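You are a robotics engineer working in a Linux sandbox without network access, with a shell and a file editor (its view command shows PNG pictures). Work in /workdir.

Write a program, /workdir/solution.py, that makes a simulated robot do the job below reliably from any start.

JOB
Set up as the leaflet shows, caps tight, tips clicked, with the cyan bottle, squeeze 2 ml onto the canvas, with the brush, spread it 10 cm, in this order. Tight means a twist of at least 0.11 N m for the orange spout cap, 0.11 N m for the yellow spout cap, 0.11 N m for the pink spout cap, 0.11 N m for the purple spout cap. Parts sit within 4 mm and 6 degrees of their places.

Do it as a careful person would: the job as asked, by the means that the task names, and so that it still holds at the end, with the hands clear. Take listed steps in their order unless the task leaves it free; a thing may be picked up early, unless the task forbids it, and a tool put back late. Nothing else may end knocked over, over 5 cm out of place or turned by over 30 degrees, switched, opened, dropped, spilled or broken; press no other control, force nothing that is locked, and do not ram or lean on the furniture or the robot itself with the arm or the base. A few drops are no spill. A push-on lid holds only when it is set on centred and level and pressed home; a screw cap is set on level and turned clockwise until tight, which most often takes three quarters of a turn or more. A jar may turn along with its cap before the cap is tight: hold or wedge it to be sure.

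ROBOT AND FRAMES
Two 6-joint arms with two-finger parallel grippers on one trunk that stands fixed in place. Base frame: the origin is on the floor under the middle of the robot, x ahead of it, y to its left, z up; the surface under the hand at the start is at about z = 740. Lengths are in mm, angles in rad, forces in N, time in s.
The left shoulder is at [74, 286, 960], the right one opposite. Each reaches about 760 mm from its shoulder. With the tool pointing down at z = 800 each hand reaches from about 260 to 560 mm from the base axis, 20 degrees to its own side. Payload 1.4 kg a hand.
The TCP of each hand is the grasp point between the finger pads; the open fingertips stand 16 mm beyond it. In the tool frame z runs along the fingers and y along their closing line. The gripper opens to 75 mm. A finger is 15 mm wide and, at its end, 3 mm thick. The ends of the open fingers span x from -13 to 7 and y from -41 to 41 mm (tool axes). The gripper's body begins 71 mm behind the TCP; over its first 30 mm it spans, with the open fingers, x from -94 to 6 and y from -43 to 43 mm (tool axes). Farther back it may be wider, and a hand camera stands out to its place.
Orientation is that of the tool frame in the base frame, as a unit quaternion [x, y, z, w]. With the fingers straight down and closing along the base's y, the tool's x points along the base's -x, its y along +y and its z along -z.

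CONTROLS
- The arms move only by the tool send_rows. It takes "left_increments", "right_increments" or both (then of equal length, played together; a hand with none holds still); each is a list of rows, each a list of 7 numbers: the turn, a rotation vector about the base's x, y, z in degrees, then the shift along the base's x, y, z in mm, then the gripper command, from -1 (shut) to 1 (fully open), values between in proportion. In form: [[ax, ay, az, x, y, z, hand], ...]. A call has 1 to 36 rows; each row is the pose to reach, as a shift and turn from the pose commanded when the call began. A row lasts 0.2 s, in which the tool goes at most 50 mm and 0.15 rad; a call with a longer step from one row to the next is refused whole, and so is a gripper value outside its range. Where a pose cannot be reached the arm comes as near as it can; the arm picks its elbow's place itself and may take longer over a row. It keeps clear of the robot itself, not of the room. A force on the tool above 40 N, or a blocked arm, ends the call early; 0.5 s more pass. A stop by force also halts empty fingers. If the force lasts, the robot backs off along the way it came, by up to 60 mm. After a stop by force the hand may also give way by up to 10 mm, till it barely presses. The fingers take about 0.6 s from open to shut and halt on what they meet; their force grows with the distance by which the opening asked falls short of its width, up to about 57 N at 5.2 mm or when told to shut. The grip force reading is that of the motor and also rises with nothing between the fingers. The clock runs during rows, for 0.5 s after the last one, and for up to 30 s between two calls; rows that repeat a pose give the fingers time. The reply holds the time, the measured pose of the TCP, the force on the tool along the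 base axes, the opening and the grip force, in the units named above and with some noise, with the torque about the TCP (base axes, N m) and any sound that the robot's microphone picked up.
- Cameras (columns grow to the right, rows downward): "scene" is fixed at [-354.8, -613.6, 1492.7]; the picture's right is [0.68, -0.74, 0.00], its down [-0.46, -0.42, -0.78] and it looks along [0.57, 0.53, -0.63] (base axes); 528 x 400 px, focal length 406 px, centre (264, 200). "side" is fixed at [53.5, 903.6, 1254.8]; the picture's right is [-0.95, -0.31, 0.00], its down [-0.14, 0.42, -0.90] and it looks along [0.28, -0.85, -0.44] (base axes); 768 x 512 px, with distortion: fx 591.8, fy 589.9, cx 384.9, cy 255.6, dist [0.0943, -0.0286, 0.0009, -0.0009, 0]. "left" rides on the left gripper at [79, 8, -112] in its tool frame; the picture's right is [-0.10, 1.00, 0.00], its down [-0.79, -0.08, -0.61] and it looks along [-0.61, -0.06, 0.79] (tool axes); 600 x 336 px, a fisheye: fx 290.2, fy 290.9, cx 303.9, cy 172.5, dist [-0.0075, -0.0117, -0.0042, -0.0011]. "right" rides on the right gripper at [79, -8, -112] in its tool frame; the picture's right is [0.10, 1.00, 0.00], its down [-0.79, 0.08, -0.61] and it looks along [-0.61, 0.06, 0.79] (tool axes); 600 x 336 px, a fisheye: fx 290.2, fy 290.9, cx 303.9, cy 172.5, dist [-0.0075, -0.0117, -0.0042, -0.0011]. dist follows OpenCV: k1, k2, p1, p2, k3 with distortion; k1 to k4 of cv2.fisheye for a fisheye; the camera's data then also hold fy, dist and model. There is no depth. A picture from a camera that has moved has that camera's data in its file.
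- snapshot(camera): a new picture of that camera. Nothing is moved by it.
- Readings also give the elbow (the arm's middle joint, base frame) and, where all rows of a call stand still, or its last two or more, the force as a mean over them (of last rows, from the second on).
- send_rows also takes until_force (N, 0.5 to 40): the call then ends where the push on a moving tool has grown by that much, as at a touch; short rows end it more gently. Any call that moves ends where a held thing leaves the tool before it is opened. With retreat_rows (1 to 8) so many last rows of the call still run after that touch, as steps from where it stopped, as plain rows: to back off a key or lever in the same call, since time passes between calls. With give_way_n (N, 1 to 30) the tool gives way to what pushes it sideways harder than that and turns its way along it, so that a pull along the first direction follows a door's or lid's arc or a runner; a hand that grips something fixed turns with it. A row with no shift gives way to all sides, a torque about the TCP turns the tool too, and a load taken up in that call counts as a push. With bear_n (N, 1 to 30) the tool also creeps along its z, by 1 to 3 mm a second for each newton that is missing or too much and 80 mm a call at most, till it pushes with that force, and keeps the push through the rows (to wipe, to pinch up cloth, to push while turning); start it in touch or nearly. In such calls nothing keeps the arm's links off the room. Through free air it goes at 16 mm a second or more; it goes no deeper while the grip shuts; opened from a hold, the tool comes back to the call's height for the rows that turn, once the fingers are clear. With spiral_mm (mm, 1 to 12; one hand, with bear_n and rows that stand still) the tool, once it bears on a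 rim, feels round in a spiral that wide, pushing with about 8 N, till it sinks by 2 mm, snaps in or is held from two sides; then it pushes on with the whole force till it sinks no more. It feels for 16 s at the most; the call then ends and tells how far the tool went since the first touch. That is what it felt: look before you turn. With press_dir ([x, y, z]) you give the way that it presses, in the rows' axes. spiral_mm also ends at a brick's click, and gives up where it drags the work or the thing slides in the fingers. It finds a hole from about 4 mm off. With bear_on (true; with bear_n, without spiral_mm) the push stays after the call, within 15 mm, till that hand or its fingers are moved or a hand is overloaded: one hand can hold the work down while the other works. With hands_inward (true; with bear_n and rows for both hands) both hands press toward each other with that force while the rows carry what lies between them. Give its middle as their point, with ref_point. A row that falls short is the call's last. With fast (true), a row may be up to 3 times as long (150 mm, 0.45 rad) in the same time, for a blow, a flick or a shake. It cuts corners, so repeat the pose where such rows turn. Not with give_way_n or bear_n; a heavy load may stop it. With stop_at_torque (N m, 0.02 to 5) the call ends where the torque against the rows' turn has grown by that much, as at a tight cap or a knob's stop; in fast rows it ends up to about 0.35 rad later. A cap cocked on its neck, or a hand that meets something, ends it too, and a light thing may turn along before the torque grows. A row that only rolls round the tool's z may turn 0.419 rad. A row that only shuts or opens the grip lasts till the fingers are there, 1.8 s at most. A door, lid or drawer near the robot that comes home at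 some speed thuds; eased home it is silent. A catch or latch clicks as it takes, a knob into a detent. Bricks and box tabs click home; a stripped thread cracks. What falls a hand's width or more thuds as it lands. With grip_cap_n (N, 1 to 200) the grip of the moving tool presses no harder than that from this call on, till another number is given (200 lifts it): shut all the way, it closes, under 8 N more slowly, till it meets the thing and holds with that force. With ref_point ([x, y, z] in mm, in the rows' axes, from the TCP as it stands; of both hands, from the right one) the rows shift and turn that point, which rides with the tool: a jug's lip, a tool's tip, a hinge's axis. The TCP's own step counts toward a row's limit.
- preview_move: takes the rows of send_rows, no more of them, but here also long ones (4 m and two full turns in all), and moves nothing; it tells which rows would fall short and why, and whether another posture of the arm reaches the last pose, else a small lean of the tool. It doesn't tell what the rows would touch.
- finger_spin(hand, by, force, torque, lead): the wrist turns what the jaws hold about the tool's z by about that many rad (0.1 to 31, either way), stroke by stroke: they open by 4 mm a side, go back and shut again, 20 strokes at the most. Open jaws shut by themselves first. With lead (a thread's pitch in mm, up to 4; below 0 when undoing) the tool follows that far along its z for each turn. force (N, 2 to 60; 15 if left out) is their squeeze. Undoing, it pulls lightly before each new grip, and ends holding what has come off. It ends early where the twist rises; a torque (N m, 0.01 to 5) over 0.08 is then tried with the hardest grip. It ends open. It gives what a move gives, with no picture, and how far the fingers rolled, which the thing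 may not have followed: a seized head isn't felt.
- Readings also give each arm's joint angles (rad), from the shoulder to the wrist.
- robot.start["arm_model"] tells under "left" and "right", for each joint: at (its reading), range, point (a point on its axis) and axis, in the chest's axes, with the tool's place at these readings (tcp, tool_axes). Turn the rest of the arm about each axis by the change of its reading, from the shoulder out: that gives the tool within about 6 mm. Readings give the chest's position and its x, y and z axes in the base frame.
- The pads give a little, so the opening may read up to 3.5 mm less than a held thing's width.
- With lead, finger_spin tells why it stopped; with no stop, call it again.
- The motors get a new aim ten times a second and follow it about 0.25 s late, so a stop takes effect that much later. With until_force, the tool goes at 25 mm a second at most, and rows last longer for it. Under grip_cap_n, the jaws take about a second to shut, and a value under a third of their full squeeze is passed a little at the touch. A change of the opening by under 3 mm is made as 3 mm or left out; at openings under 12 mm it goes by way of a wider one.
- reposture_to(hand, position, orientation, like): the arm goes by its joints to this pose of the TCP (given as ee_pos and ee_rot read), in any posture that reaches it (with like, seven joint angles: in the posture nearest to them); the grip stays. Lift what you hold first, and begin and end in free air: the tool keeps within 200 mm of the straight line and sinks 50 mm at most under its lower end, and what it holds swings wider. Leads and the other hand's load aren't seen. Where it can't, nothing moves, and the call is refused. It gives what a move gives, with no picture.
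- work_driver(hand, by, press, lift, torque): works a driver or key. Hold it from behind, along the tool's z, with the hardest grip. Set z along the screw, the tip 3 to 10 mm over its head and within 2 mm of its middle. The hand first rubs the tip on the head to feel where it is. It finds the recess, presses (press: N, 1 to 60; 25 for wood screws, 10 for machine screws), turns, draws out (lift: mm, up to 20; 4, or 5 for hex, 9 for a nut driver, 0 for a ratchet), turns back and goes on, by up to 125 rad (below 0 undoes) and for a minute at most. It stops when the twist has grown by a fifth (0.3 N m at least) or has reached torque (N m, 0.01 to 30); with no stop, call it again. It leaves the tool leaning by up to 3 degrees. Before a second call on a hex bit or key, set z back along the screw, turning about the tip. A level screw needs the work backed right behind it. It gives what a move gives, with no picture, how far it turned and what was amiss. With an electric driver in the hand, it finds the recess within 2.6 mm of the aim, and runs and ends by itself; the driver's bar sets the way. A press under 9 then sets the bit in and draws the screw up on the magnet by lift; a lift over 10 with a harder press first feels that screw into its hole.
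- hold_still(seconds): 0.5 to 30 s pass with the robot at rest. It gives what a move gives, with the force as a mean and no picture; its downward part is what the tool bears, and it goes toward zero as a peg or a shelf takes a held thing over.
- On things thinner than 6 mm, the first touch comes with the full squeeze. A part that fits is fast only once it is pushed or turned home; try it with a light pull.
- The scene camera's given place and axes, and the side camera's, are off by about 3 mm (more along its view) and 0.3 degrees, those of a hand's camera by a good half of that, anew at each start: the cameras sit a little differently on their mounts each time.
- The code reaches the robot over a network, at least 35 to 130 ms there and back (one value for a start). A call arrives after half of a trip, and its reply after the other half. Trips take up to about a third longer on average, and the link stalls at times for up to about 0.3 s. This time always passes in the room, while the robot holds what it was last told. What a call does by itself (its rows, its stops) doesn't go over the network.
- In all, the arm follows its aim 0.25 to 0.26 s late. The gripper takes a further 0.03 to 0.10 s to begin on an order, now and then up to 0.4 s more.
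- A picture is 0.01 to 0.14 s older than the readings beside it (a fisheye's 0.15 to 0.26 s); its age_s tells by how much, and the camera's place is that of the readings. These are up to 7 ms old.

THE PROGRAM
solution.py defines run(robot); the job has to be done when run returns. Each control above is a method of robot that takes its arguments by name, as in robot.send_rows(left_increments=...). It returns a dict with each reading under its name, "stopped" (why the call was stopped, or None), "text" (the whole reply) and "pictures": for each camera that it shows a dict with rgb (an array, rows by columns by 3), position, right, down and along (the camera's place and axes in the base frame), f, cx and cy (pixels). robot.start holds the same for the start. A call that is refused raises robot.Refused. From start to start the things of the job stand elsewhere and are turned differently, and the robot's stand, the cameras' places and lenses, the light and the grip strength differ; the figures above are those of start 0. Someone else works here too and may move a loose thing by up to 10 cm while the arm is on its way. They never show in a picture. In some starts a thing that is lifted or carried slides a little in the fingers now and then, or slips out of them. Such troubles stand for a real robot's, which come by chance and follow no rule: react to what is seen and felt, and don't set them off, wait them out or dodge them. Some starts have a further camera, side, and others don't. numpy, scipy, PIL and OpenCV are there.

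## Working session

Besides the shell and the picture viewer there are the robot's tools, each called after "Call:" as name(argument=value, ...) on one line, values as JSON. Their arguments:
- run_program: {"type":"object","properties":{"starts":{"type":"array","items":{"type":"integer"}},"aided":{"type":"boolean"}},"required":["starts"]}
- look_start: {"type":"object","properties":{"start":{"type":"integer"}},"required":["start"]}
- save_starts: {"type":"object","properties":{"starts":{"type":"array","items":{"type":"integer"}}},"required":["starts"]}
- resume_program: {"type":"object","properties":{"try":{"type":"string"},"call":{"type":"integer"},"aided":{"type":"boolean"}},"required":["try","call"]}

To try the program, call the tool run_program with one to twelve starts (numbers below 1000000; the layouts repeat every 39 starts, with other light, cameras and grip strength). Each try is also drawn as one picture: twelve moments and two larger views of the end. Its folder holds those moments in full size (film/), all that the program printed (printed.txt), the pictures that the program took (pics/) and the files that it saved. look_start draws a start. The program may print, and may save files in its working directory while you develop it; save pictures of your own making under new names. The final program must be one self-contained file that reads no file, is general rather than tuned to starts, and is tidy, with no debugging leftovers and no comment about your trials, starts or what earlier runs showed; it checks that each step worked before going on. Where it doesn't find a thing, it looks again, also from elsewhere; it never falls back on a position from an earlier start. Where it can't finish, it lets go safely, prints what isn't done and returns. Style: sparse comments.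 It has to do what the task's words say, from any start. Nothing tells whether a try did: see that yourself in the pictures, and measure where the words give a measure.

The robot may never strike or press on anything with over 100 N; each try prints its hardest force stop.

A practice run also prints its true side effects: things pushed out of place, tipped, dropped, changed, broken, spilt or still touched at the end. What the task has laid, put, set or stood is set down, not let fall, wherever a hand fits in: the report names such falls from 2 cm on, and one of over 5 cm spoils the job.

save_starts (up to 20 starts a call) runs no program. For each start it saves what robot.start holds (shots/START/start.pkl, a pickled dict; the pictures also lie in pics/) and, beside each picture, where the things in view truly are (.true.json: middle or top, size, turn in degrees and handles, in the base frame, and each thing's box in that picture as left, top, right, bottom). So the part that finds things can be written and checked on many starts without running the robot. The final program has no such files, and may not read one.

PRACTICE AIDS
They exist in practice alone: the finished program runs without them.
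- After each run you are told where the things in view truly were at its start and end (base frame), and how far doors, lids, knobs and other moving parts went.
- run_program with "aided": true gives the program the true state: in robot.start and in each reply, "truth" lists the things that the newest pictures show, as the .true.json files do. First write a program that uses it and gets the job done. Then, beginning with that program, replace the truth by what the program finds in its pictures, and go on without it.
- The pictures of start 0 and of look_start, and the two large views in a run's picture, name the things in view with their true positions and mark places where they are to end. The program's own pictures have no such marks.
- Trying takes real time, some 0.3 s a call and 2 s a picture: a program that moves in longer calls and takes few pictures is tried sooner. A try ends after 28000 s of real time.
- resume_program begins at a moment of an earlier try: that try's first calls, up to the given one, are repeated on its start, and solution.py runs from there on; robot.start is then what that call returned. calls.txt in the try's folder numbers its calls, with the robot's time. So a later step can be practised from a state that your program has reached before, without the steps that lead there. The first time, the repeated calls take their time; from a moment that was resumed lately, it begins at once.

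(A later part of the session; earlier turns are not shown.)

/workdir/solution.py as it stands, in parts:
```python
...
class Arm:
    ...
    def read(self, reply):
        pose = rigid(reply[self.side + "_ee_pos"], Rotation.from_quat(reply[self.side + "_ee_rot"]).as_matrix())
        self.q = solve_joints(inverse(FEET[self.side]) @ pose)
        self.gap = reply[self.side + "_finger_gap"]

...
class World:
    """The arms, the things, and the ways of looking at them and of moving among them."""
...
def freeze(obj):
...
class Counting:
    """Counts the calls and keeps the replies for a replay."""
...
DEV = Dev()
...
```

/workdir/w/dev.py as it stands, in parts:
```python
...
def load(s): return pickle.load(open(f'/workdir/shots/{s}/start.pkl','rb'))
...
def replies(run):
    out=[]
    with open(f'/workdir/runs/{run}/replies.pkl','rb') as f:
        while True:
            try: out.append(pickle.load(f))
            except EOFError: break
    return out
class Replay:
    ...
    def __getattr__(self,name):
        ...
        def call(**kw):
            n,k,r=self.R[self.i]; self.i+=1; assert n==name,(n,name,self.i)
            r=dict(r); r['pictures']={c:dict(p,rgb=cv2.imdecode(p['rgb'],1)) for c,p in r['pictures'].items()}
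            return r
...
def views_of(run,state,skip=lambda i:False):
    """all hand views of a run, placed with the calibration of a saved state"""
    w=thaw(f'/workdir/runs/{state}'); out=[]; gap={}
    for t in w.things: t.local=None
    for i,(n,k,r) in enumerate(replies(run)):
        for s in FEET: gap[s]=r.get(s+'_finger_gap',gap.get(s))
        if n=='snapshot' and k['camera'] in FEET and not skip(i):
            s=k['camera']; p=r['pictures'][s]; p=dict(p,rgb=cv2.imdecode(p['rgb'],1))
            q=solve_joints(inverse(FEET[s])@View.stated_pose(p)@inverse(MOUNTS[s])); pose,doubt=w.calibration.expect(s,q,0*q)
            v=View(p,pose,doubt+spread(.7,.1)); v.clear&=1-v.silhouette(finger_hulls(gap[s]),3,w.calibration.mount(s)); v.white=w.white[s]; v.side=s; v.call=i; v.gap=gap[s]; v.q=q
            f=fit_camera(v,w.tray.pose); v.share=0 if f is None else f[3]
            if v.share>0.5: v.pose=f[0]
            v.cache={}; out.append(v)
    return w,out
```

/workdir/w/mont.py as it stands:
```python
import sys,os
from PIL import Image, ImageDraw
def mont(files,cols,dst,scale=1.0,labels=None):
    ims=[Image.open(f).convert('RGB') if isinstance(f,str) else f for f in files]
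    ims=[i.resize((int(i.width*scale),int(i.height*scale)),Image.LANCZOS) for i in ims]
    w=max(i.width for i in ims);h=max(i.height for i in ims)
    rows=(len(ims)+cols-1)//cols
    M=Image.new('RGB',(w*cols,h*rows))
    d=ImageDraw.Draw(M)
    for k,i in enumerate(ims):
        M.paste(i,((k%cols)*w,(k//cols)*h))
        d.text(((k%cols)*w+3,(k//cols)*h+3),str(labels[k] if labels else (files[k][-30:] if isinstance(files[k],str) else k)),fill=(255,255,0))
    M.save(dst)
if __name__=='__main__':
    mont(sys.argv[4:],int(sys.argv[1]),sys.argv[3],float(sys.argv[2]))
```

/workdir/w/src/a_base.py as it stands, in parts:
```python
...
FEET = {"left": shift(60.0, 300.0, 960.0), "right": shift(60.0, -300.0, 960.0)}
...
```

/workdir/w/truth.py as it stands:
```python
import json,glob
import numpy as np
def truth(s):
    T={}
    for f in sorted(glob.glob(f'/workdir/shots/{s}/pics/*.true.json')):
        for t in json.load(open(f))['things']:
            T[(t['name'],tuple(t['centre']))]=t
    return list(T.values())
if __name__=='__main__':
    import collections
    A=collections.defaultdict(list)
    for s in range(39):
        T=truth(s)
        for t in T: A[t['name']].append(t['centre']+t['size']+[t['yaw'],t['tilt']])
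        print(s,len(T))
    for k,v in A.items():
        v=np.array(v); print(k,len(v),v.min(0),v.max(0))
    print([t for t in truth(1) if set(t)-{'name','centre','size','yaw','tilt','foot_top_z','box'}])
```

```bash
cd /workdir/runs; grep -h "TEXT" 021_*/log.txt | sed 's/^[^]]*\]//' | sed 's/[0-9.]\+/N/g' | sort | uniq -c | sort -rn | head -20;  grep -vE "  sent|TEXT|tray|view |gauge|viewpoints|seek|settle" 021_start5/log.txt | sed -n '21,200p' | cut -c1-200
```

```text
     42    TEXT ['stops so far: N']
      5    TEXT ['stops so far: N', 'stopped in row N (right hand): the arm was blocked; the commanded pose is now the measured one']
      1    TEXT ['stops so far: N', 'stopped in row N (right hand): the held thing left the tool; the commanded pose is now the measured one']
      1    TEXT ["left hand out of reach, approached as far as the arm can: row N (row N: the arm would meet the robot's body; short by N mm and N rad)"]
[26 t49 c43] left [ 0.63 -1.03  0.66  0.01 -1.03 -1.49  0.    0.05  0.09  0.42  0.24  0.1   0.09 -0.01  0.01  0.    0.02  0.07] [ 1.97  1.43  2.27 -0.12  0.41 -0.23] [ 0.02  0.02 -0.02]
[26 t49 c44] right [ 0.12 -0.73 -0.38 -0.4  -0.54  2.11  0.    0.06  0.07  0.3   0.25  0.1   0.09  0.   -0.   -0.    0.03  0.04] [-2.97 -1.44 -2.66  1.74  0.99 -0.36] [-0.01 -0.03 -0.03]
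[26 t49 c44] SAVED survey call 26
[26 t49 c44] plan purple bottle 2.69 right direct 60.00
[28 t83 c44] refit purple bottle 1.00 51.00 [ 0.28 -0.75 -0.    0.    0.   -0.  ] [0.94 0.85]
[30 t89 c44] at grasp [-1.61 -0.1  -0.51]
[37 t106 c45] measured purple bottle 0.92 116.00 [-3.14  0.36 49.04] lean 1.20
[40 t110 c45] measured purple bottle 0.93 132.00 [-0.92 -0.68 25.95] lean 0.89
[41 t114 c45] entered 0 [-0.48 -0.81 12.01]
[42 t115 c45] down [-2.09 -1.22 -2.22 -0.23  0.74  0.17]
[46 t118 c46] PLACED purple bottle (np.float64(0.9856002187728882), np.float64(100.0)) [-1.67 -0.16 -0.35  0.35  0.28 60.18]
[46 t118 c46] SAVED bottle call 46
[46 t118 c48] plan purple cap 12.36 right [ 387.29 -100.  ] 8.00
[48 t125 c49] refit purple cap 0.88 84.00 [-0.33 -0.24 -0.03 -0.01 -0.01  0.  ] [0.54 0.61]
[50 t130 c49] at grasp [-2.12  0.51 -3.52]
[55 t142 c49] measured purple cap 1.00 61.00 [ 1.84  0.41 26.51] lean 1.55
[57 t147 c49] down [ 0.27  0.68 -0.63  0.24 -0.15  0.13]
[61 t152 c50] refit purple cap 1.00 41.00 [ 1.47 -0.89 -0.   -0.   -0.   -0.  ] [0.47 0.42]
[61 t152 c50] plan purple cap 5.49 right direct 50.00
[63 t157 c50] refit purple cap 0.90 102.00 [-0.46  0.07  0.    0.    0.   -0.  ] [0.8  0.87]
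[65 t164 c50] at grasp [ 0.07 -0.01  1.52]
[71 t179 c51] measured purple cap 0.80 114.00 [ 2.82  1.67 36.23] lean 1.37
[74 t184 c51] measured purple cap 0.75 112.00 [ 2.47 -1.71 18.45] lean 0.07
[77 t187 c51] measured purple cap 0.76 112.00 [ 0.24  1.6  13.78] lean 1.25
[80 t191 c52] measured purple cap 0.78 113.00 [ 1.68  0.71 12.53] lean 0.26
[83 t194 c52] measured purple cap 0.76 114.00 [-0.22  0.98 13.32] lean 0.27
[84 t198 c52] entered 0 [-0.27  0.07 -1.88]
[85 t199 c52] down [ 0.23 -0.33 -2.29  0.02 -0.07 -0.07]
[89 t202 c53] PLACED purple cap (np.float64(0.8337282464523946), np.float64(121.0)) [   0.38    0.2    -0.66   -1.     -0.53 -120.08]
[89 t202 c53] SAVED cap_on3 call 89
[89 t202 c53] sweep right 60.00 290.00 360.00
[93 t209 c53] cap height 102.45
[101 t262 c53] cap height 98.69
[106 t292 c53] cap height 97.34
[107 t292 c53]    TRUTH short purple bottle [658.0, -17.0, 809.0] -1.00 0
[110 t300 c53]    TRUTH short purple bottle [658.0, -18.0, 809.0] -31.00 0
[112 t303 c54]    TRUTH short purple bottle [657.0, -17.0, 809.0] -61.00 1
[114 t306 c54]    TRUTH short purple bottle [660.0, -16.0, 810.0] -48.00 4
[115 t306 c54] cap height 97.29
[116 t310 c54] SAVED cap call 116
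[117 t313 c54] TROUBLE the arm was stopped on its way
[119 t314 c54] refit purple tip 1.00 29.00 [ 1.3  -0.72  0.    0.   -0.   -0.  ] [0.58 0.49]
[119 t314 c54] plan purple tip 5.52 right direct 50.00
[121 t319 c55] refit purple tip 1.00 48.00 [-0.09  1.18  0.08 -0.   -0.   -0.  ] [0.74 0.58]
[123 t324 c55] at grasp [ 0.02  0.35 -1.38]
[130 t340 c56] measured purple tip 0.94 40.00 [ 3.37  3.85 41.13] lean 0.94
[133 t344 c56] measured purple tip 0.94 38.00 [-0.19  0.56 20.07] lean 0.32
[134 t348 c56] entered 0 [ 2.14  0.51 10.69]
[138 t352 c57] measured purple tip 0.97 39.00 [ 0.5  -0.7  19.74] lean 0.37
[139 t358 c57] entered 1.80 [1.18 0.26 2.91]
[140 t361 c57] pressed 14 [ 2.07  1.55  2.44  0.56 -0.89 -0.03]
[141 t365 c57] pressed 22 [ 3.86  0.25  2.75  0.51 -0.62 -0.03]
[142 t369 c57] pressed 28 [ 4.35  0.84  2.26  0.74 -1.35  0.03]
[146 t373 c58] measured purple tip 0.96 39.00 [ 0.51  1.2  18.71] lean 0.56
[147 t379 c58] entered 3.00 [ 3.76  0.93 10.54]
[151 t383 c58] measured purple tip 0.95 39.00 [ 2.25  0.51 19.72] lean 0.43
[154 t387 c59] measured purple tip 0.92 40.00 [ 1.3   0.72 20.03] lean 0.37
[155 t393 c59] entered 4.00 [-0.18  1.6   4.02]
[156 t396 c59] pressed 14 [ 2.    1.69  3.31  0.58 -1.22 -0.01]
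[157 t400 c59] pressed 22 [ 4.27  3.49  3.23  0.62 -1.45 -0.01]
[158 t404 c59] pressed 28 [ 4.58  1.69  2.83  0.62 -1.19 -0.11]
```

```bash
cd /workdir/w; python - <<'E'
from dev import *
import collections
for run in ('021_start1','021_start5','021_start27'):
    R=replies(run); c=collections.Counter(k for n,kw,r in R for k in r)
    print(run,{k:v for k,v in c.items() if v<len(R)/2})
    print([ (i,l) for i,(n,kw,r) in enumerate(R) for l in r['text'].split('\n') if any(x in l.lower() for x in('click','sound','heard','thud','crack'))])
print(R[-1][2]['text'])
E
cd ../runs; grep -vE "TEXT|tray|view |viewpoints|seek" 021_start27/log.txt | tail -75 | cut -c1-220 | grep -v "  sent" ; grep -h "robot's body" -B4 021_*/log.txt | cut -c1-220; ls 021_start1/v | tail -22
```

```text
021_start1 {'arm_model': 1, "left joints allow a turn about the tool's z of": 46, "right joints allow a turn about the tool's z of": 51, 'taken': 58, 'left_mean force': 5, 'right_mean force': 5, 'stops so far': 16, 'stopped in row 10 (right hand)': 2, 'stopped in row 9 (right hand)': 1}
[]
021_start5 {'arm_model': 1, "left joints allow a turn about the tool's z of": 12, 'taken': 57, 'left_mean force': 7, 'right_mean force': 7, 'stops so far': 32, 'stopped in row 12 (right hand)': 1, 'stopped in row 14 (right hand)': 1, 'stopped in row 11 (right hand)': 1}
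[]
021_start27 {'arm_model': 1, "right joints allow a turn about the tool's z of": 13, 'taken': 45, 'left_mean force': 5, 'right_mean force': 5, 'left hand out of reach, approached as far as the arm can': 1}
[]
t: 325.4
left_ee_pos: [496.6, 235.3, 935.1]
left_ee_rot: [0.091, 0.899, -0.006, 0.429]
left_ft_force: [-0.4, -0.3, -0.7]
left_wrist_torque: [-0.01, -0.04, 0.0]
left_finger_gap: 11.8
left_grip_force: 53.9
left_joint angles: [0.168, 0.122, 0.0, 2.101, 0.035, 1.613, -0.052]
left_elbow: [111.0, 290.9, 1222.1]
right_ee_pos: [454.6, 93.6, 1037.9]
right_ee_rot: [-0.596, 0.676, 0.232, 0.365]
right_ft_force: [-1.1, -0.9, -0.2]
right_wrist_torque: [-0.03, 0.02, 0.0]
right_finger_gap: 9.4
right_grip_force: 0.1
right_joint angles: [0.691, 0.585, 0.0, 1.038, 0.719, 1.117, -0.56]
right_elbow: [188.1, -194.1, 1179.9]
left joints allow a turn about the tool's z of: [1.92, -2.094]
chest position: [0.0, -0.0, 959.9]
chest axes: [[1.0, 0.0, 0.0], [0.0, 1.0, 0.0], [0.0, 0.0, 1.0]]
[89 t250 c53]    TRUTH short orange bottle [508.0, 237.0, 809.0] -132.00 0
[89 t250 c53]    TRUTH orange spout cap [508.0, 237.0, 871.0] -154.00 0
[89 t250 c53]    TRUTH orange spout tip [348.0, -144.0, 749.0] 78.00 0
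[91 t256 c53]    TRUTH short orange bottle [507.0, 236.0, 809.0] -175.00 0
[91 t256 c53]    TRUTH orange spout cap [507.0, 236.0, 871.0] 163.00 0
[91 t256 c53]    TRUTH orange spout tip [348.0, -144.0, 749.0] 78.00 0
[92 t256 c53]    gauge orange bottle [ 0.16 -0.24 -0.02 -0.01 -0.   -0.  ] [0.41 0.3  0.29 0.09 0.1  0.01]
[92 t256 c53]    gauge orange cap [ 0.23 -0.26 -0.01 -0.18 -0.03 -0.  ] [0.47 0.29 0.63 0.29 0.36 0.01]
[92 t256 c53]    gauge left [-0.04 -0.04  0.05  0.01 -0.    0.01] [0.54 0.39 0.35 0.08 0.13 0.09]
[92 t256 c53] cap height 97.23
[93 t258 c53] SAVED cap call 93
[93 t258 c53] plan orange tip 3.11 left direct 46.00
[96 t269 c54] refit orange tip 0.52 47.00 [-0.66 -1.75  0.14  0.    0.    0.  ] [0.77 1.22]
[97 t273 c54] settle [ 0.44 -0.65 -4.69 -2.25 -0.34 -1.45]
[98 t275 c54] at grasp [-0.08  0.26 -4.74]
[104 t287 c54]    gauge orange bottle [-0.96  0.34 -0.02  0.   -0.01  0.  ] [0.61 0.49 0.27 0.1  0.1  0.01]
[104 t287 c54]    gauge orange cap [-0.95  0.32 -0.06  0.   -0.03  0.  ] [0.59 0.44 0.31 0.18 0.2  0.01]
[104 t287 c54]    gauge orange tip [ 3.6  -0.75  4.23 -0.01 -0.05 -0.03] [0.69 0.48 0.39 0.48 1.63 0.42]
[104 t287 c54]    gauge right [-0.04  0.09  0.08  0.01 -0.03  0.01] [0.6  0.66 0.6  0.1  0.13 0.12]
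[104 t287 c54]    gauge left [ 0.33 -0.09 -0.05  0.    0.02 -0.03] [0.61 0.55 0.48 0.08 0.12 0.12]
[104 t287 c55] measured orange tip 0.82 37.00 [ 6.96 -3.64 43.96] lean 0.24
[105 t291 c55] settle [-0.72 -0.06 -3.89  2.67 -3.81 -2.8 ]
[107 t291 c55]    gauge orange bottle [ 0.37 -0.15  0.02 -0.01 -0.   -0.  ] [0.53 0.4  0.26 0.09 0.1  0.01]
[107 t291 c55]    gauge orange cap [ 0.38 -0.16 -0.07 -0.03 -0.02 -0.  ] [0.52 0.39 0.29 0.17 0.21 0.01]
[107 t291 c55]    gauge orange tip [-0.32 -0.08  0.02 -0.02  0.17  0.01] [0.6  0.43 0.35 0.42 0.94 0.41]
[107 t291 c55]    gauge right [ 0.03  0.03 -0.06 -0.02 -0.02 -0.  ] [0.59 0.66 0.6  0.1  0.13 0.12]
[107 t291 c55]    gauge left [-0.06 -0.01  0.1   0.01  0.02  0.02] [0.55 0.48 0.45 0.07 0.11 0.11]
[107 t291 c55] measured orange tip 0.82 38.00 [ 0.55  0.05 23.46] lean 0.28
[108 t295 c55] entered 0 [ 4.59 -0.56 11.08]
[110 t299 c55] settle [-0.07  0.75 -2.76 -0.38  0.32  1.14]
[112 t299 c55]    gauge orange bottle [ 0.82  0.3   0.04  0.   -0.   -0.  ] [0.53 0.39 0.26 0.09 0.1  0.01]
[112 t299 c55]    gauge orange cap [ 0.85  0.26 -0.01  0.02 -0.03 -0.  ] [0.52 0.38 0.29 0.17 0.21 0.01]
[112 t299 c55]    gauge orange tip [-0.1   0.07 -0.1  -0.03  0.09  0.02] [0.6  0.42 0.35 0.42 0.95 0.41]
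[112 t299 c55]    gauge right [-0.08  0.02 -0.08 -0.03 -0.01  0.02] [0.59 0.66 0.6  0.1  0.13 0.12]
[112 t299 c55]    gauge left [ 0.01 -0.06  0.01 -0.01  0.03  0.02] [0.54 0.46 0.45 0.07 0.11 0.11]
[112 t299 c55] measured orange tip 0.80 38.00 [-0.54 -0.89 21.41] lean 0.15
[113 t305 c55] entered 1.80 [ 5.6  -1.39 11.12]
[115 t309 c55] settle [-0.28 -0.11 -2.33  2.8   0.46 -1.14]
[117 t309 c55]    gauge orange bottle [ 0.1  -0.08 -0.03 -0.   -0.01 -0.  ] [0.53 0.39 0.26 0.09 0.1  0.01]
[117 t309 c55]    gauge orange cap [ 0.12 -0.09 -0.1  -0.   -0.04 -0.  ] [0.52 0.38 0.29 0.17 0.21 0.01]
[117 t309 c55]    gauge orange tip [-0.2  -0.06  0.09 -0.05  0.01  0.  ] [0.6  0.41 0.35 0.42 0.95 0.41]
[117 t309 c56]    gauge right [-0.    0.08  0.05  0.01 -0.02  0.  ] [0.59 0.66 0.6  0.1  0.13 0.12]
[117 t309 c56]    gauge left [ 0.   -0.02  0.11  0.01  0.02  0.01] [0.53 0.44 0.44 0.07 0.11 0.1 ]
[117 t309 c56] measured orange tip 0.80 36.00 [ 0.12 -0.34 21.36] lean 0.34
[118 t314 c56] entered 3.00 [ 5.46 -1.36 11.15]
[120 t318 c56] settle [ 0.02 -0.45 -0.51 -0.2   0.23  1.04]
[122 t318 c56]    gauge orange bottle [ 0.02 -0.23  0.    0.01 -0.01 -0.  ] [0.51 0.38 0.26 0.09 0.1  0.01]
[122 t318 c56]    gauge orange cap [ 0.05 -0.25 -0.06  0.03 -0.03 -0.  ] [0.51 0.36 0.29 0.17 0.21 0.01]
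[122 t318 c56]    gauge orange tip [-0.05  0.11 -0.28  0.04  0.36  0.01] [0.59 0.4  0.34 0.42 0.94 0.41]
[122 t318 c56]    gauge right [ 0.02  0.05 -0.06 -0.01 -0.03 -0.  ] [0.59 0.66 0.6  0.1  0.13 0.12]
[122 t318 c56]    gauge left [0.01 0.01 0.09 0.   0.02 0.01] [0.51 0.42 0.44 0.07 0.11 0.1 ]
[122 t318 c56] measured orange tip 0.79 37.00 [-0.03  0.76 19.03] lean 0.17
[123 t324 c56] entered 4.00 [ 4.67 -1.62 10.58]
[48 t124 c50] refit orange cap 0.84 93.00 [-3.33 -1.32  0.3  -0.01 -0.   -0.  ] [0.85 0.85]
[49 t128 c50]   sent l lag [-1.  1. -3.  1.  1. -1.] miss [-0.4 -0.5  0.1] gap 46.10 gf 0.10 F [0.3, 0.4, -0.1] T [0.01, -0.01, 0.01]  
[49 t128 c50] settle [-0.35 -0.58  0.12 -0.65  0.45  0.56]
[50 t129 c51]   sent l lag [ -2.  20.   0. -23.   1.  -2.] miss [-0.4 -0.6 -7.8] gap 46.10 gf 0.10 F [-1.2, 0.2, 0.1] T [0.02, 0.01, 0.02]  
[50 t129 c51]   TEXT ["left hand out of reach, approached as far as the arm can: row 3 (row 3: the arm would meet the robot's body; short by 4.0 mm and 0.0 rad)"]
032.jpg
034.jpg
035.jpg
036.jpg
037.jpg
038.jpg
039.jpg
040.jpg
041.jpg
042.jpg
043.jpg
044.jpg
045.jpg
046.jpg
047.jpg
048.jpg
049.jpg
050.jpg
051.jpg
052.jpg
053.jpg
054.jpg
```

```bash
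cd /workdir/w; cat mont.py; grep -E "view |entered|pressed" ../runs/021_start1/log.txt | tail -32 | cut -c1-70 | tr '\n' ';'; cd ../runs/021_start1/v; python /workdir/w/mont.py 2 1 /workdir/w/a.png 039.jpg 040.jpg 041.jpg 042.jpg 043.jpg 044.jpg
```

```text
import sys,os
from PIL import Image, ImageDraw
def mont(files,cols,dst,scale=1.0,labels=None):
    ims=[Image.open(f).convert('RGB') if isinstance(f,str) else f for f in files]
    ims=[i.resize((int(i.width*scale),int(i.height*scale)),Image.LANCZOS) for i in ims]
    w=max(i.width for i in ims);h=max(i.height for i in ims)
    rows=(len(ims)+cols-1)//cols
    M=Image.new('RGB',(w*cols,h*rows))
    d=ImageDraw.Draw(M)
    for k,i in enumerate(ims):
        M.paste(i,((k%cols)*w,(k//cols)*h))
        d.text(((k%cols)*w+3,(k//cols)*h+3),str(labels[k] if labels else (files[k][-30:] if isinstance(files[k],str) else k)),fill=(255,255,0))
    M.save(dst)
if __name__=='__main__':
    mont(sys.argv[4:],int(sys.argv[1]),sys.argv[3],float(sys.argv[2]))
[103 t275 c40] view 33 right placed tray [484.58  46.54  -0.12];[105 t280 c41] view 34 right - tray [484.58  46.54  -0.12];[113 t301 c41] view 35 left placed tray [484.57  46.71  -0.12];[114 t301 c41] view 36 right - tray [484.57  46.71  -0.12];[116 t305 c41] view 37 left placed tray [484.57  46.81  -0.12];[117 t305 c41] view 38 right placed tray [484.63  46.82  -0.14];[118 t309 c41] entered 0 [ 4.07  2.41 12.18];[121 t313 c42] view 39 left placed tray [484.63  46.9   -0.14];[122 t313 c42] view 40 right placed tray [484.63  46.92  -0.15];[123 t319 c42] entered 1.80 [0.44 0.37 3.63];[124 t322 c42] pressed 14 [ 3.39  2.17  2.73  1.05 -1.45  0.06];[125 t326 c42] pressed 22 [ 3.53  2.99  3.21  1.01 -1.13 -0.06];[126 t329 c42] pressed 28 [ 8.33  9.05  3.75  2.26 -2.87  0.33];[129 t333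 c42] view 41 left placed tray [484.63  47.    -0.15];[130 t333 c42] view 42 right placed tray [484.67  46.81  -0.19];[132 t337 c42] view 43 left placed tray [484.67  46.88  -0.19];[133 t337 c42] view 44 right placed tray [484.64  46.81  -0.23];[135 t341 c43] view 45 left placed tray [484.64  46.88  -0.22];[136 t341 c43] view 46 right placed tray [484.69  46.9   -0.24];[138 t345 c43] view 47 left placed tray [484.68  46.97  -0.24];[139 t345 c43] view 48 right - tray [484.68  46.97  -0.24];[140 t351 c44] entered 3.00 [ 2.12 -0.24  6.55];[141 t354 c44] pressed 14 [ 7.67 -2.02  3.32  0.26 -0.91 -0.73];[142 t356 c44] pressed 22 [13.39  3.41  9.58  1.12 -2.41 -0.76];[143 t359 c44] pressed 28 [18.27  4.17  3.34  1.4  -3.47 -0.74];[146 t363 c44] view 49 left placed tray [484.68  47.03  -0.24];[147 t363 c44] view 50 right placed tray [484.69  47.04  -0.24];[149 t367 c45] view 51 left placed tray [484.69  47.09  -0.24];[150 t367 c45] view 52 right - tray [484.69  47.09  -0.24];[152 t371 c45] view 53 left placed tray [484.69  47.15  -0.24];[153 t371 c45] view 54 right placed tray [484.68  47.14  -0.24];[154 t377 c46] entered 4.00 [ 5.58  2.6  12.75];
```

View /workdir/w/a.png

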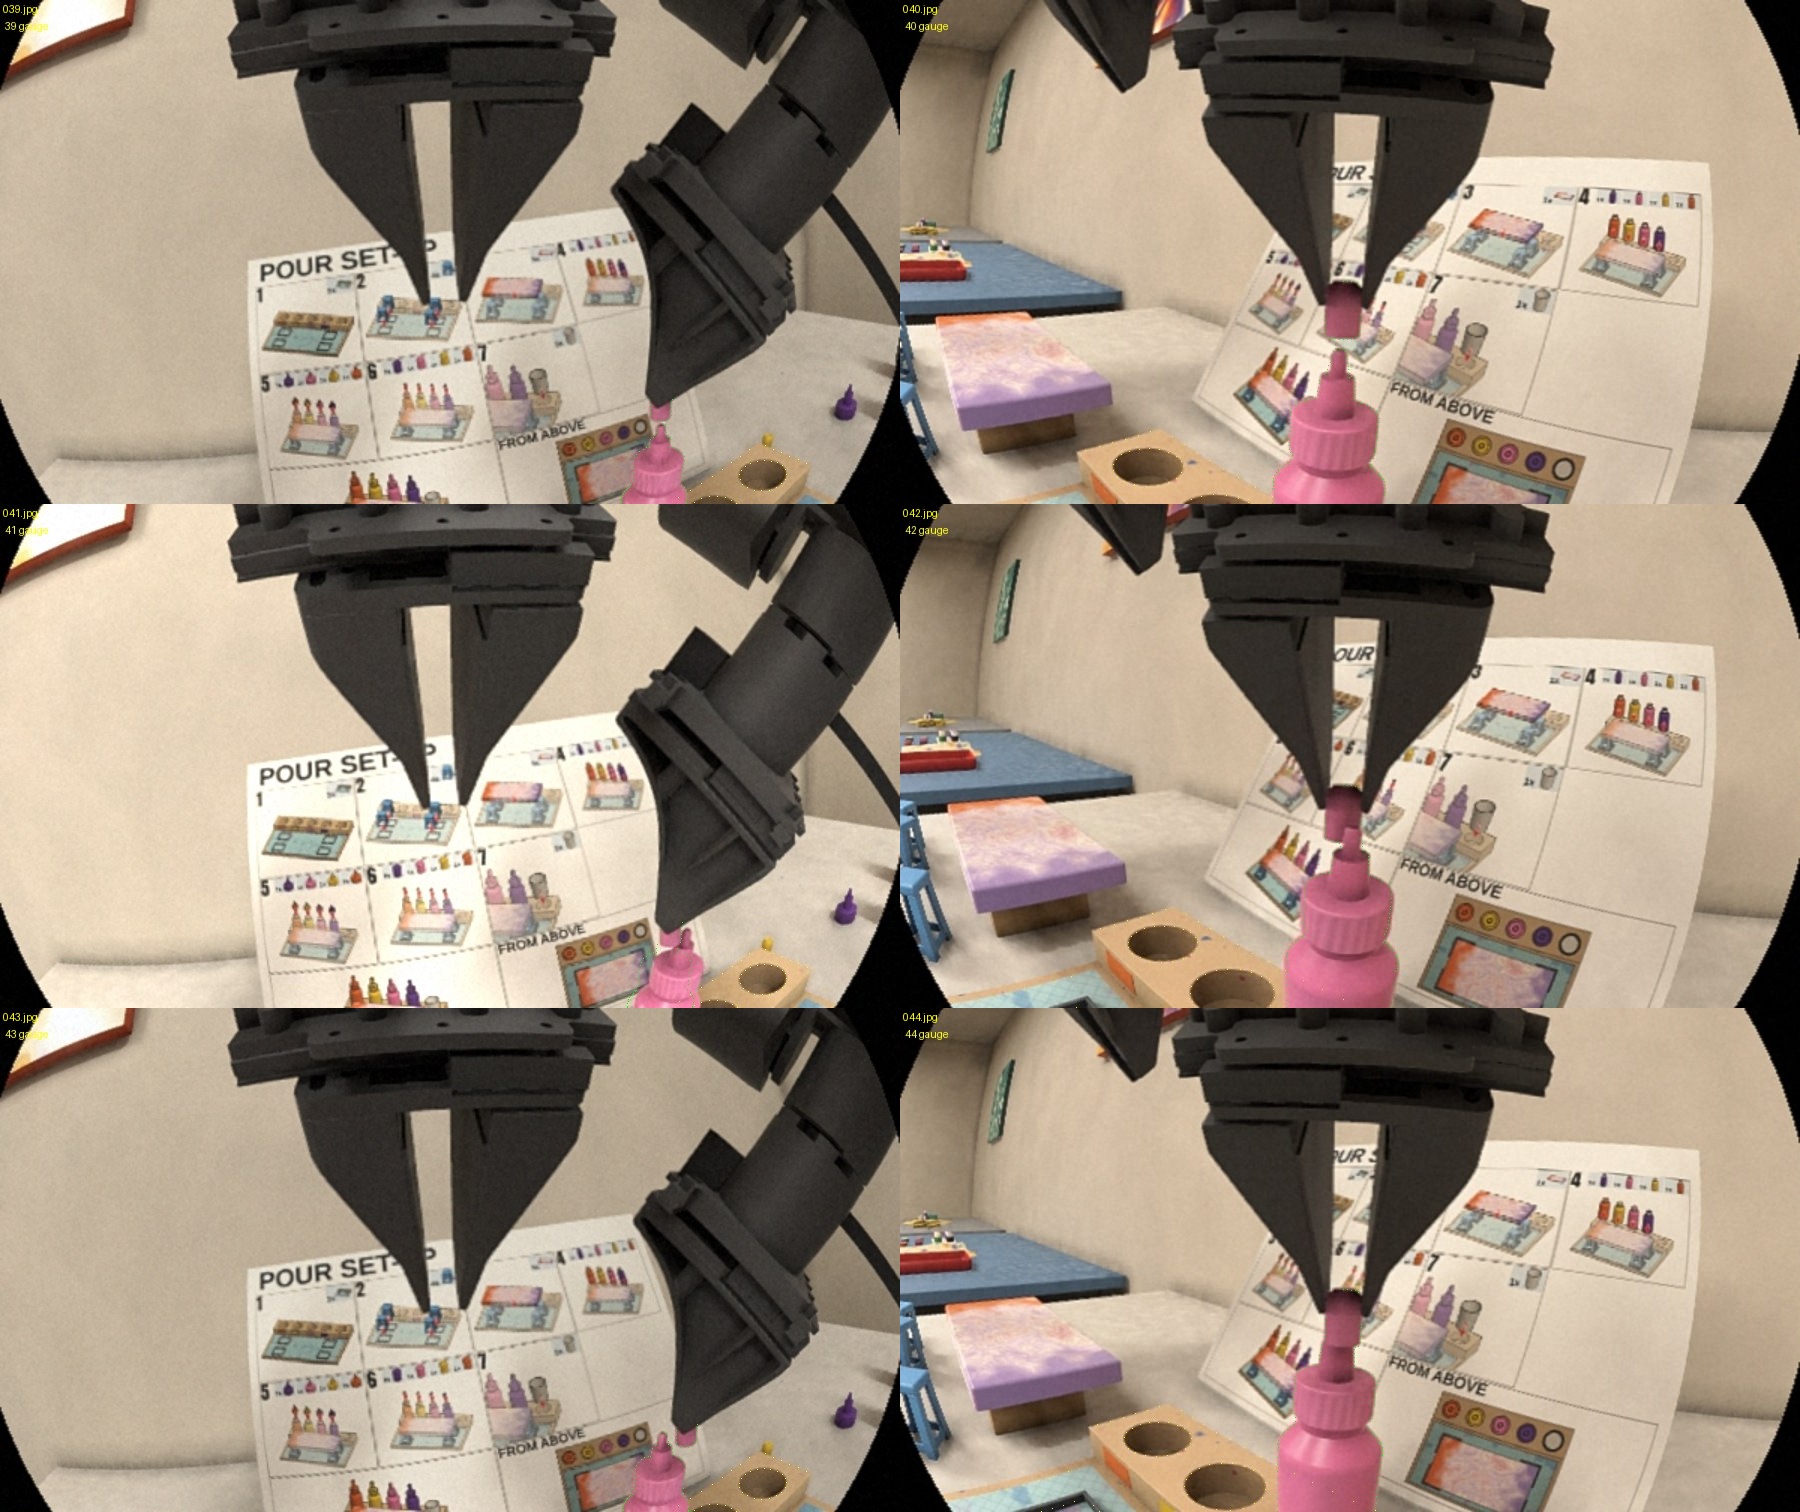

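```bash
cd /workdir/w; cat > t21.py <<'E'
from dev import *
def pics(run):
    out=[]
    for i,(n,k,r) in enumerate(replies(run)):
        if n=='snapshot' and k['camera'] in FEET: out.append((i,k['camera'],cv2.imdecode(r['pictures'][k['camera']]['rgb'],1)[::-1,::-1]))
    return out
def crop(im,x,y,w,h,s): return Image.fromarray(im[y:y+h,x:x+w].copy()).resize((w*s,h*s),Image.BICUBIC)
if __name__=='__main__':
    P=pics('021_start1')
    mont([crop(P[39][2],260,175,75,125,6),crop(P[38][2],170,225,150,90,6),crop(P[38][2],290,215,100,90,6),crop(P[39][2],330,170,100,90,6)],2,'a.png')
E
python t21.py; ls ../runs/021_start1/film
```

```text
00_0s.png
01_21s.png
02_40s.png
03_91s.png
04_115s.png
05_144s.png
06_189s.png
07_230s.png
08_257s.png
09_284s.png
10_337s.png
11_378s.png
```

View /workdir/w/a.png

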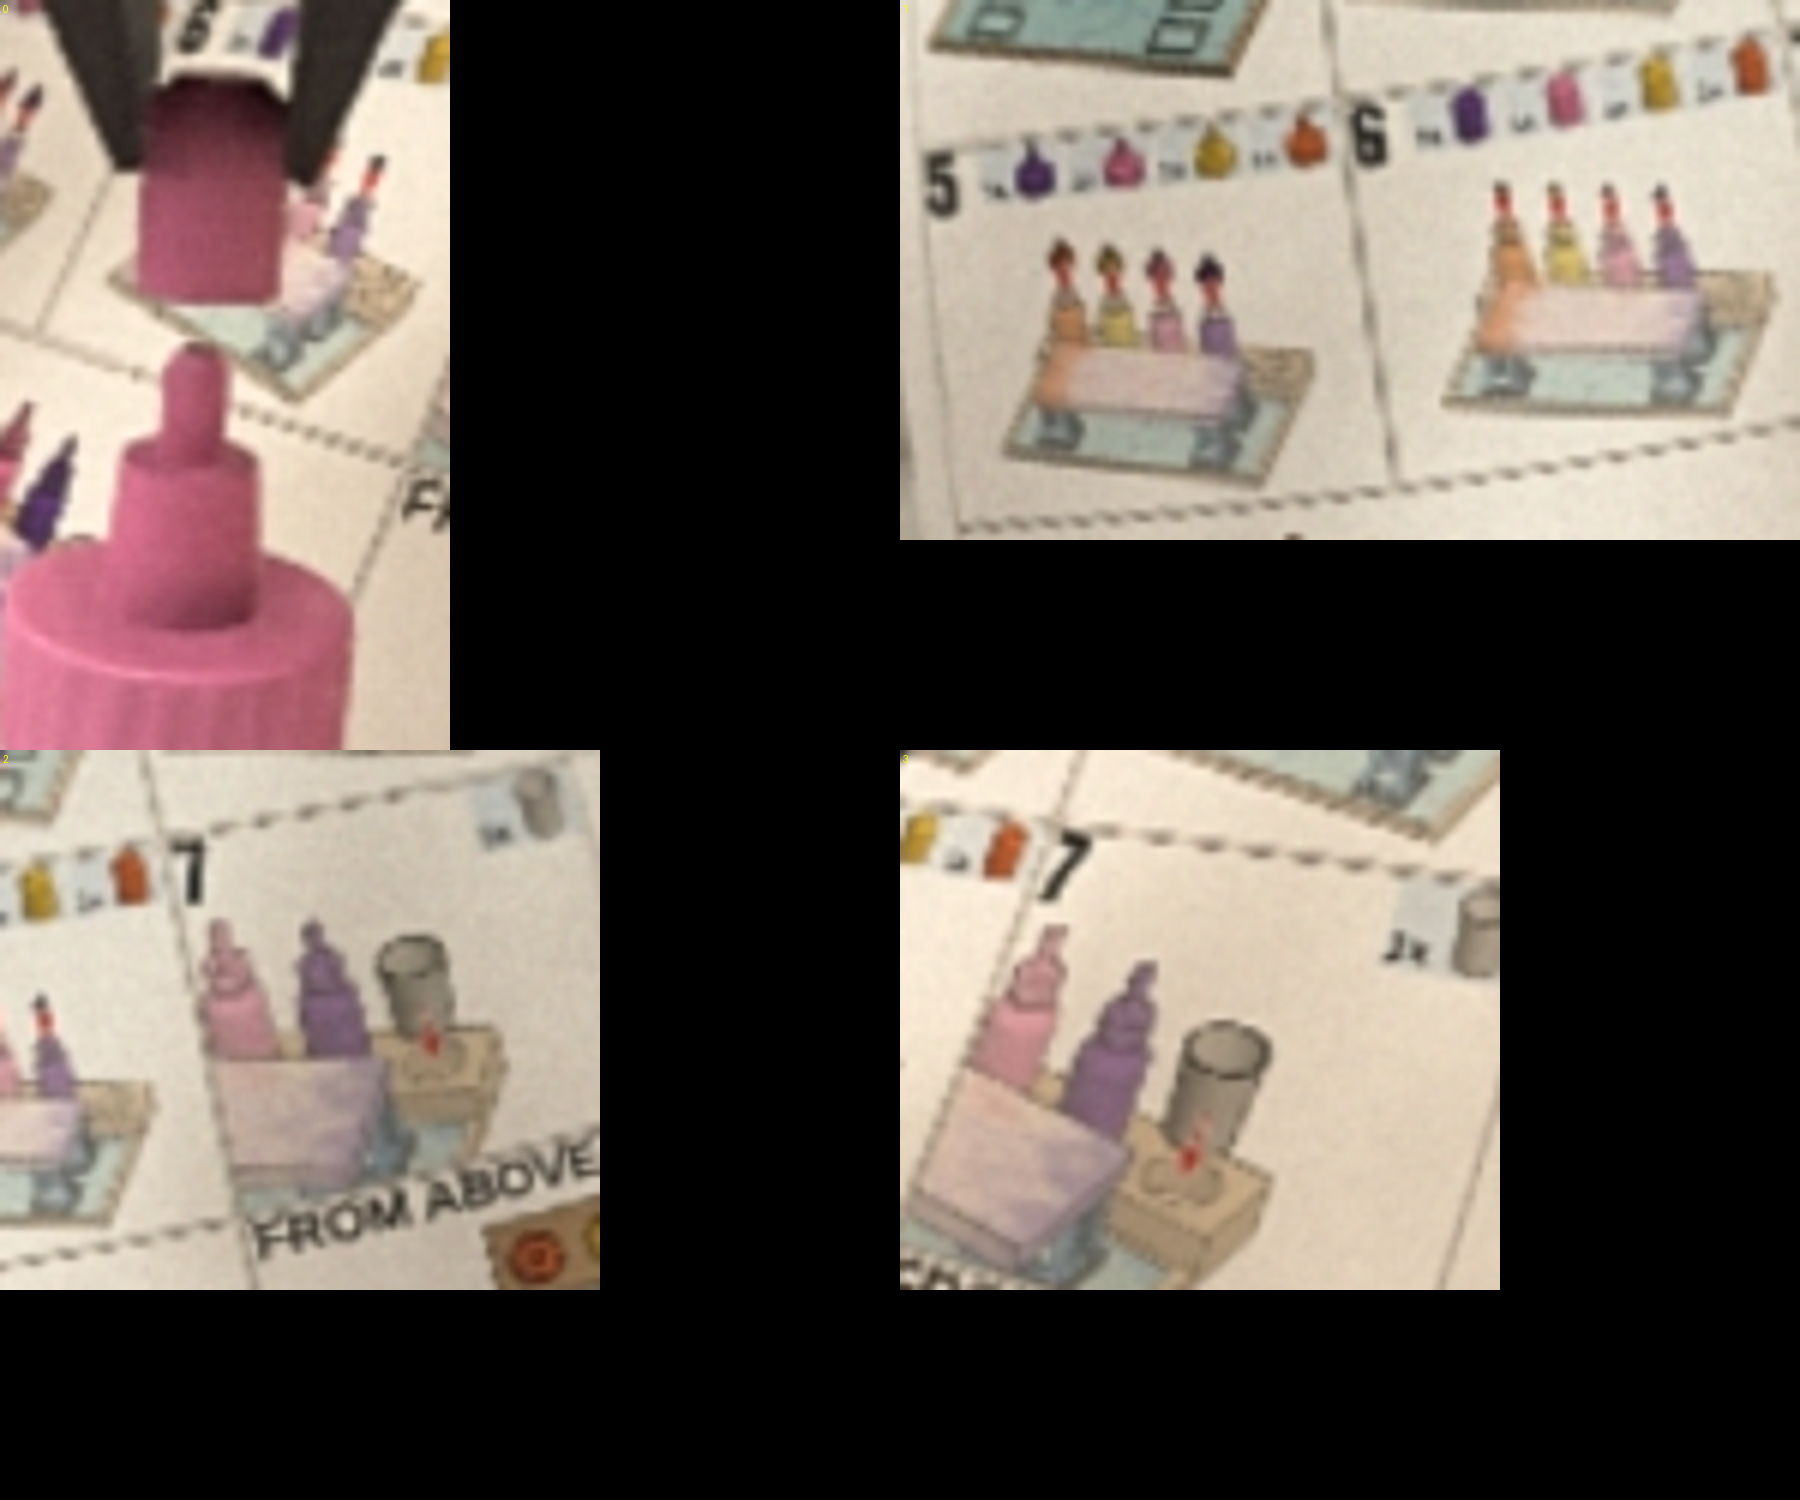

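```bash
cd /workdir/w; ls ../runs/021_start27/v | tail -12 | tr '\n' ' '; python - <<'E'
from t21 import *
import glob
F=sorted(glob.glob('../runs/021_start27/v/*.jpg'))[-8:]
ims=[]
for f in F:
    im=np.array(Image.open(f)).astype(int); g=(im[...,1]>150)&(im[...,1]>im[...,0]+25)&(im[...,1]>im[...,2]+40)
    ims.append(Image.open(f))
mont(ims[-2:],2,'a.png')
P=pics('021_start27')
mont([crop(p[2],255,165,90,110,5) for p in P[-7::2]],4,'b.png')
E
```

```text
030.jpg 031.jpg 032.jpg 033.jpg 034.jpg 035.jpg 036.jpg 037.jpg 038.jpg 039.jpg 040.jpg 041.jpg 
```

View /workdir/w/a.png

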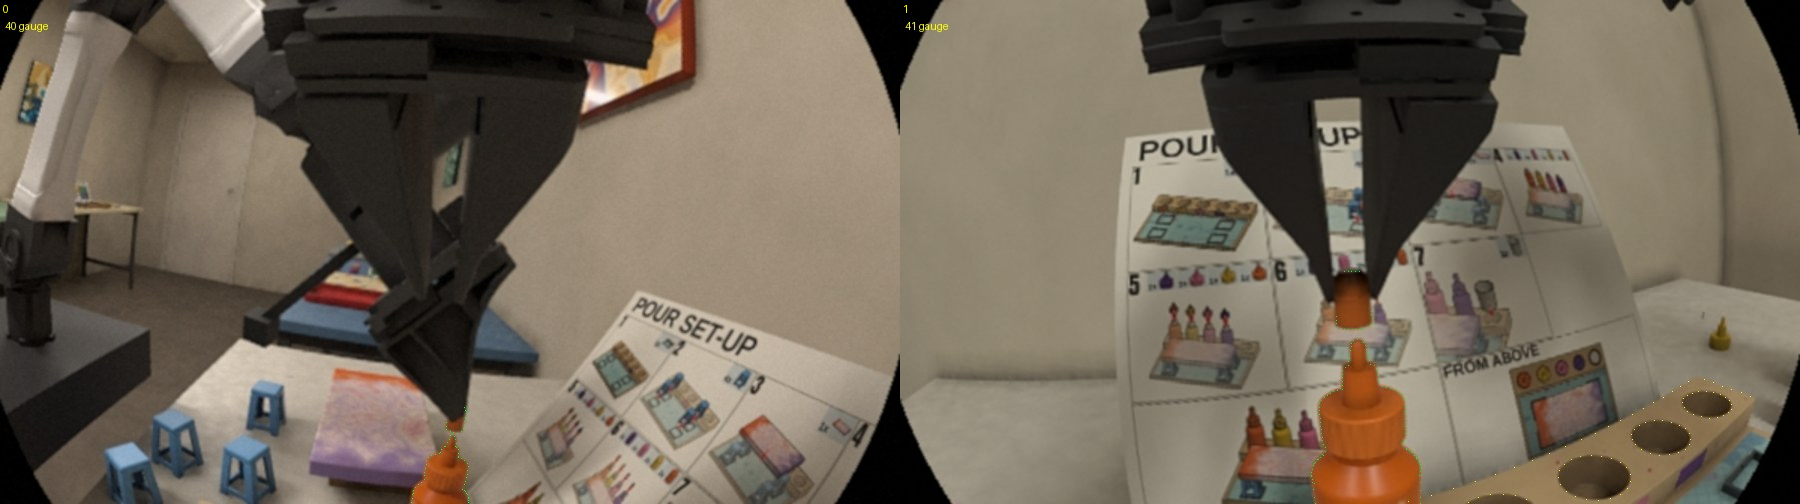

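```bash
cd /workdir/w; cat > dump.py <<'E'
"""replay a run with its own code and dump the world at each gauge/refit"""
import sys,os,pickle,types,cv2
run=sys.argv[1]; skip_state=sys.argv[2] if len(sys.argv)>2 else None
M=types.ModuleType('sol'); sys.modules['sol']=M
exec(open(f'/workdir/runs/{run}/solution.py').read(),M.__dict__)
R=[]
with open(f'/workdir/runs/{run}/replies.pkl','rb') as f:
    while True:
        try: R.append(pickle.load(f))
        except EOFError: break
class Replay:
    class Refused(Exception): pass
    def __init__(self): self.start=R[0][2]; self.i=1
    def __getattr__(self,name):
        if name.startswith('__'): raise AttributeError(name)
        def call(**kw):
            n,k,r=R[self.i]; self.i+=1; assert n==name,(n,name,self.i)
            r=dict(r); r['pictures']={c:dict(p,rgb=cv2.imdecode(p['rgb'],1)) for c,p in r['pictures'].items()}
            return r
        return call
d=f'/tmp/dump/{run}'; os.makedirs(d,exist_ok=True); os.chdir(d)
M.DEV.draw=lambda *a,**k:None; M.Counting.keep=lambda *a:None
g=M.World.gauge
def gauge(self,doubts,views,*a,**k):
    keep=[v.cache for v in views]
    for v in views: v.cache={}
    pickle.dump(dict(state=M.freeze((self,doubts,views)),calls=M.DEV.calls,n=M.DEV.n),open(f'g{M.DEV.calls:04d}.pkl','wb'))
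    for v,c in zip(views,keep): v.cache=c
    return g(self,doubts,views,*a,**k)
M.World.gauge=gauge
try: M.run(Replay())
except Exception as e: print(run,'ended',repr(e))
E
(python dump.py 021_start27; python dump.py 021_start5;  python dump.py 021_start2) & (python dump.py 021_start1; python dump.py 021_start0; python dump.py 021_start6); wait; ls /tmp/dump/*/ | tr '\n' ' '
```

```text
021_start1 ended Failed('the pink tip does not go into its place')
021_start27 ended Failed('the orange tip does not go into its place')
021_start5 ended Failed('the purple tip does not go into its place')
021_start6 ended Failed('a place is out of reach')
/tmp/dump/021_start0/: g0036.pkl g0039.pkl g0045.pkl g0055.pkl g0058.pkl g0064.pkl g0076.pkl g0079.pkl g0085.pkl g0095.pkl g0098.pkl g0104.pkl g0119.pkl g0122.pkl g0125.pkl g0131.pkl log.txt replies.pkl state_canvas.pkl state_canvas_held.pkl state_risers.pkl state_survey.pkl  /tmp/dump/021_start1/: g0036.pkl g0039.pkl g0042.pkl g0048.pkl g0059.pkl g0062.pkl g0068.pkl g0073.pkl g0086.pkl g0091.pkl g0100.pkl g0114.pkl g0117.pkl g0122.pkl g0130.pkl g0133.pkl g0136.pkl g0139.pkl g0147.pkl g0150.pkl g0153.pkl log.txt replies.pkl state_bottle.pkl state_cap.pkl state_cap_on2.pkl state_survey.pkl  /tmp/dump/021_start2/: g0036.pkl g0039.pkl g0042.pkl g0047.pkl g0050.pkl g0053.pkl g0056.pkl g0062.pkl g0072.pkl g0075.pkl g0080.pkl g0085.pkl g0090.pkl g0096.pkl g0107.pkl g0110.pkl g0116.pkl g0126.pkl g0129.pkl g0134.pkl g0139.pkl g0145.pkl g0159.pkl g0162.pkl g0168.pkl log.txt replies.pkl state_canvas.pkl state_canvas_held.pkl state_risers.pkl state_survey.pkl  /tmp/dump/021_start27/: g0036.pkl g0039.pkl g0045.pkl g0056.pkl g0059.pkl g0065.pkl g0069.pkl g0076.pkl g0083.pkl g0092.pkl g0104.pkl g0107.pkl g0112.pkl g0117.pkl g0122.pkl log.txt replies.pkl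 state_bottle.pkl state_cap.pkl state_cap_on0.pkl state_survey.pkl  /tmp/dump/021_start5/: g0037.pkl g0040.pkl g0046.pkl g0055.pkl g0071.pkl g0074.pkl g0077.pkl g0080.pkl g0083.pkl g0089.pkl g0093.pkl g0101.pkl g0106.pkl g0115.pkl g0130.pkl g0133.pkl g0138.pkl g0146.pkl g0151.pkl g0154.pkl log.txt replies.pkl state_bottle.pkl state_cap.pkl state_cap_on3.pkl state_survey.pkl  /tmp/dump/021_start6/: g0036.pkl g0039.pkl g0045.pkl g0055.pkl g0058.pkl g0064.pkl g0075.pkl g0078.pkl g0084.pkl g0095.pkl g0098.pkl g0104.pkl log.txt replies.pkl state_risers.pkl state_survey.pkl 
```

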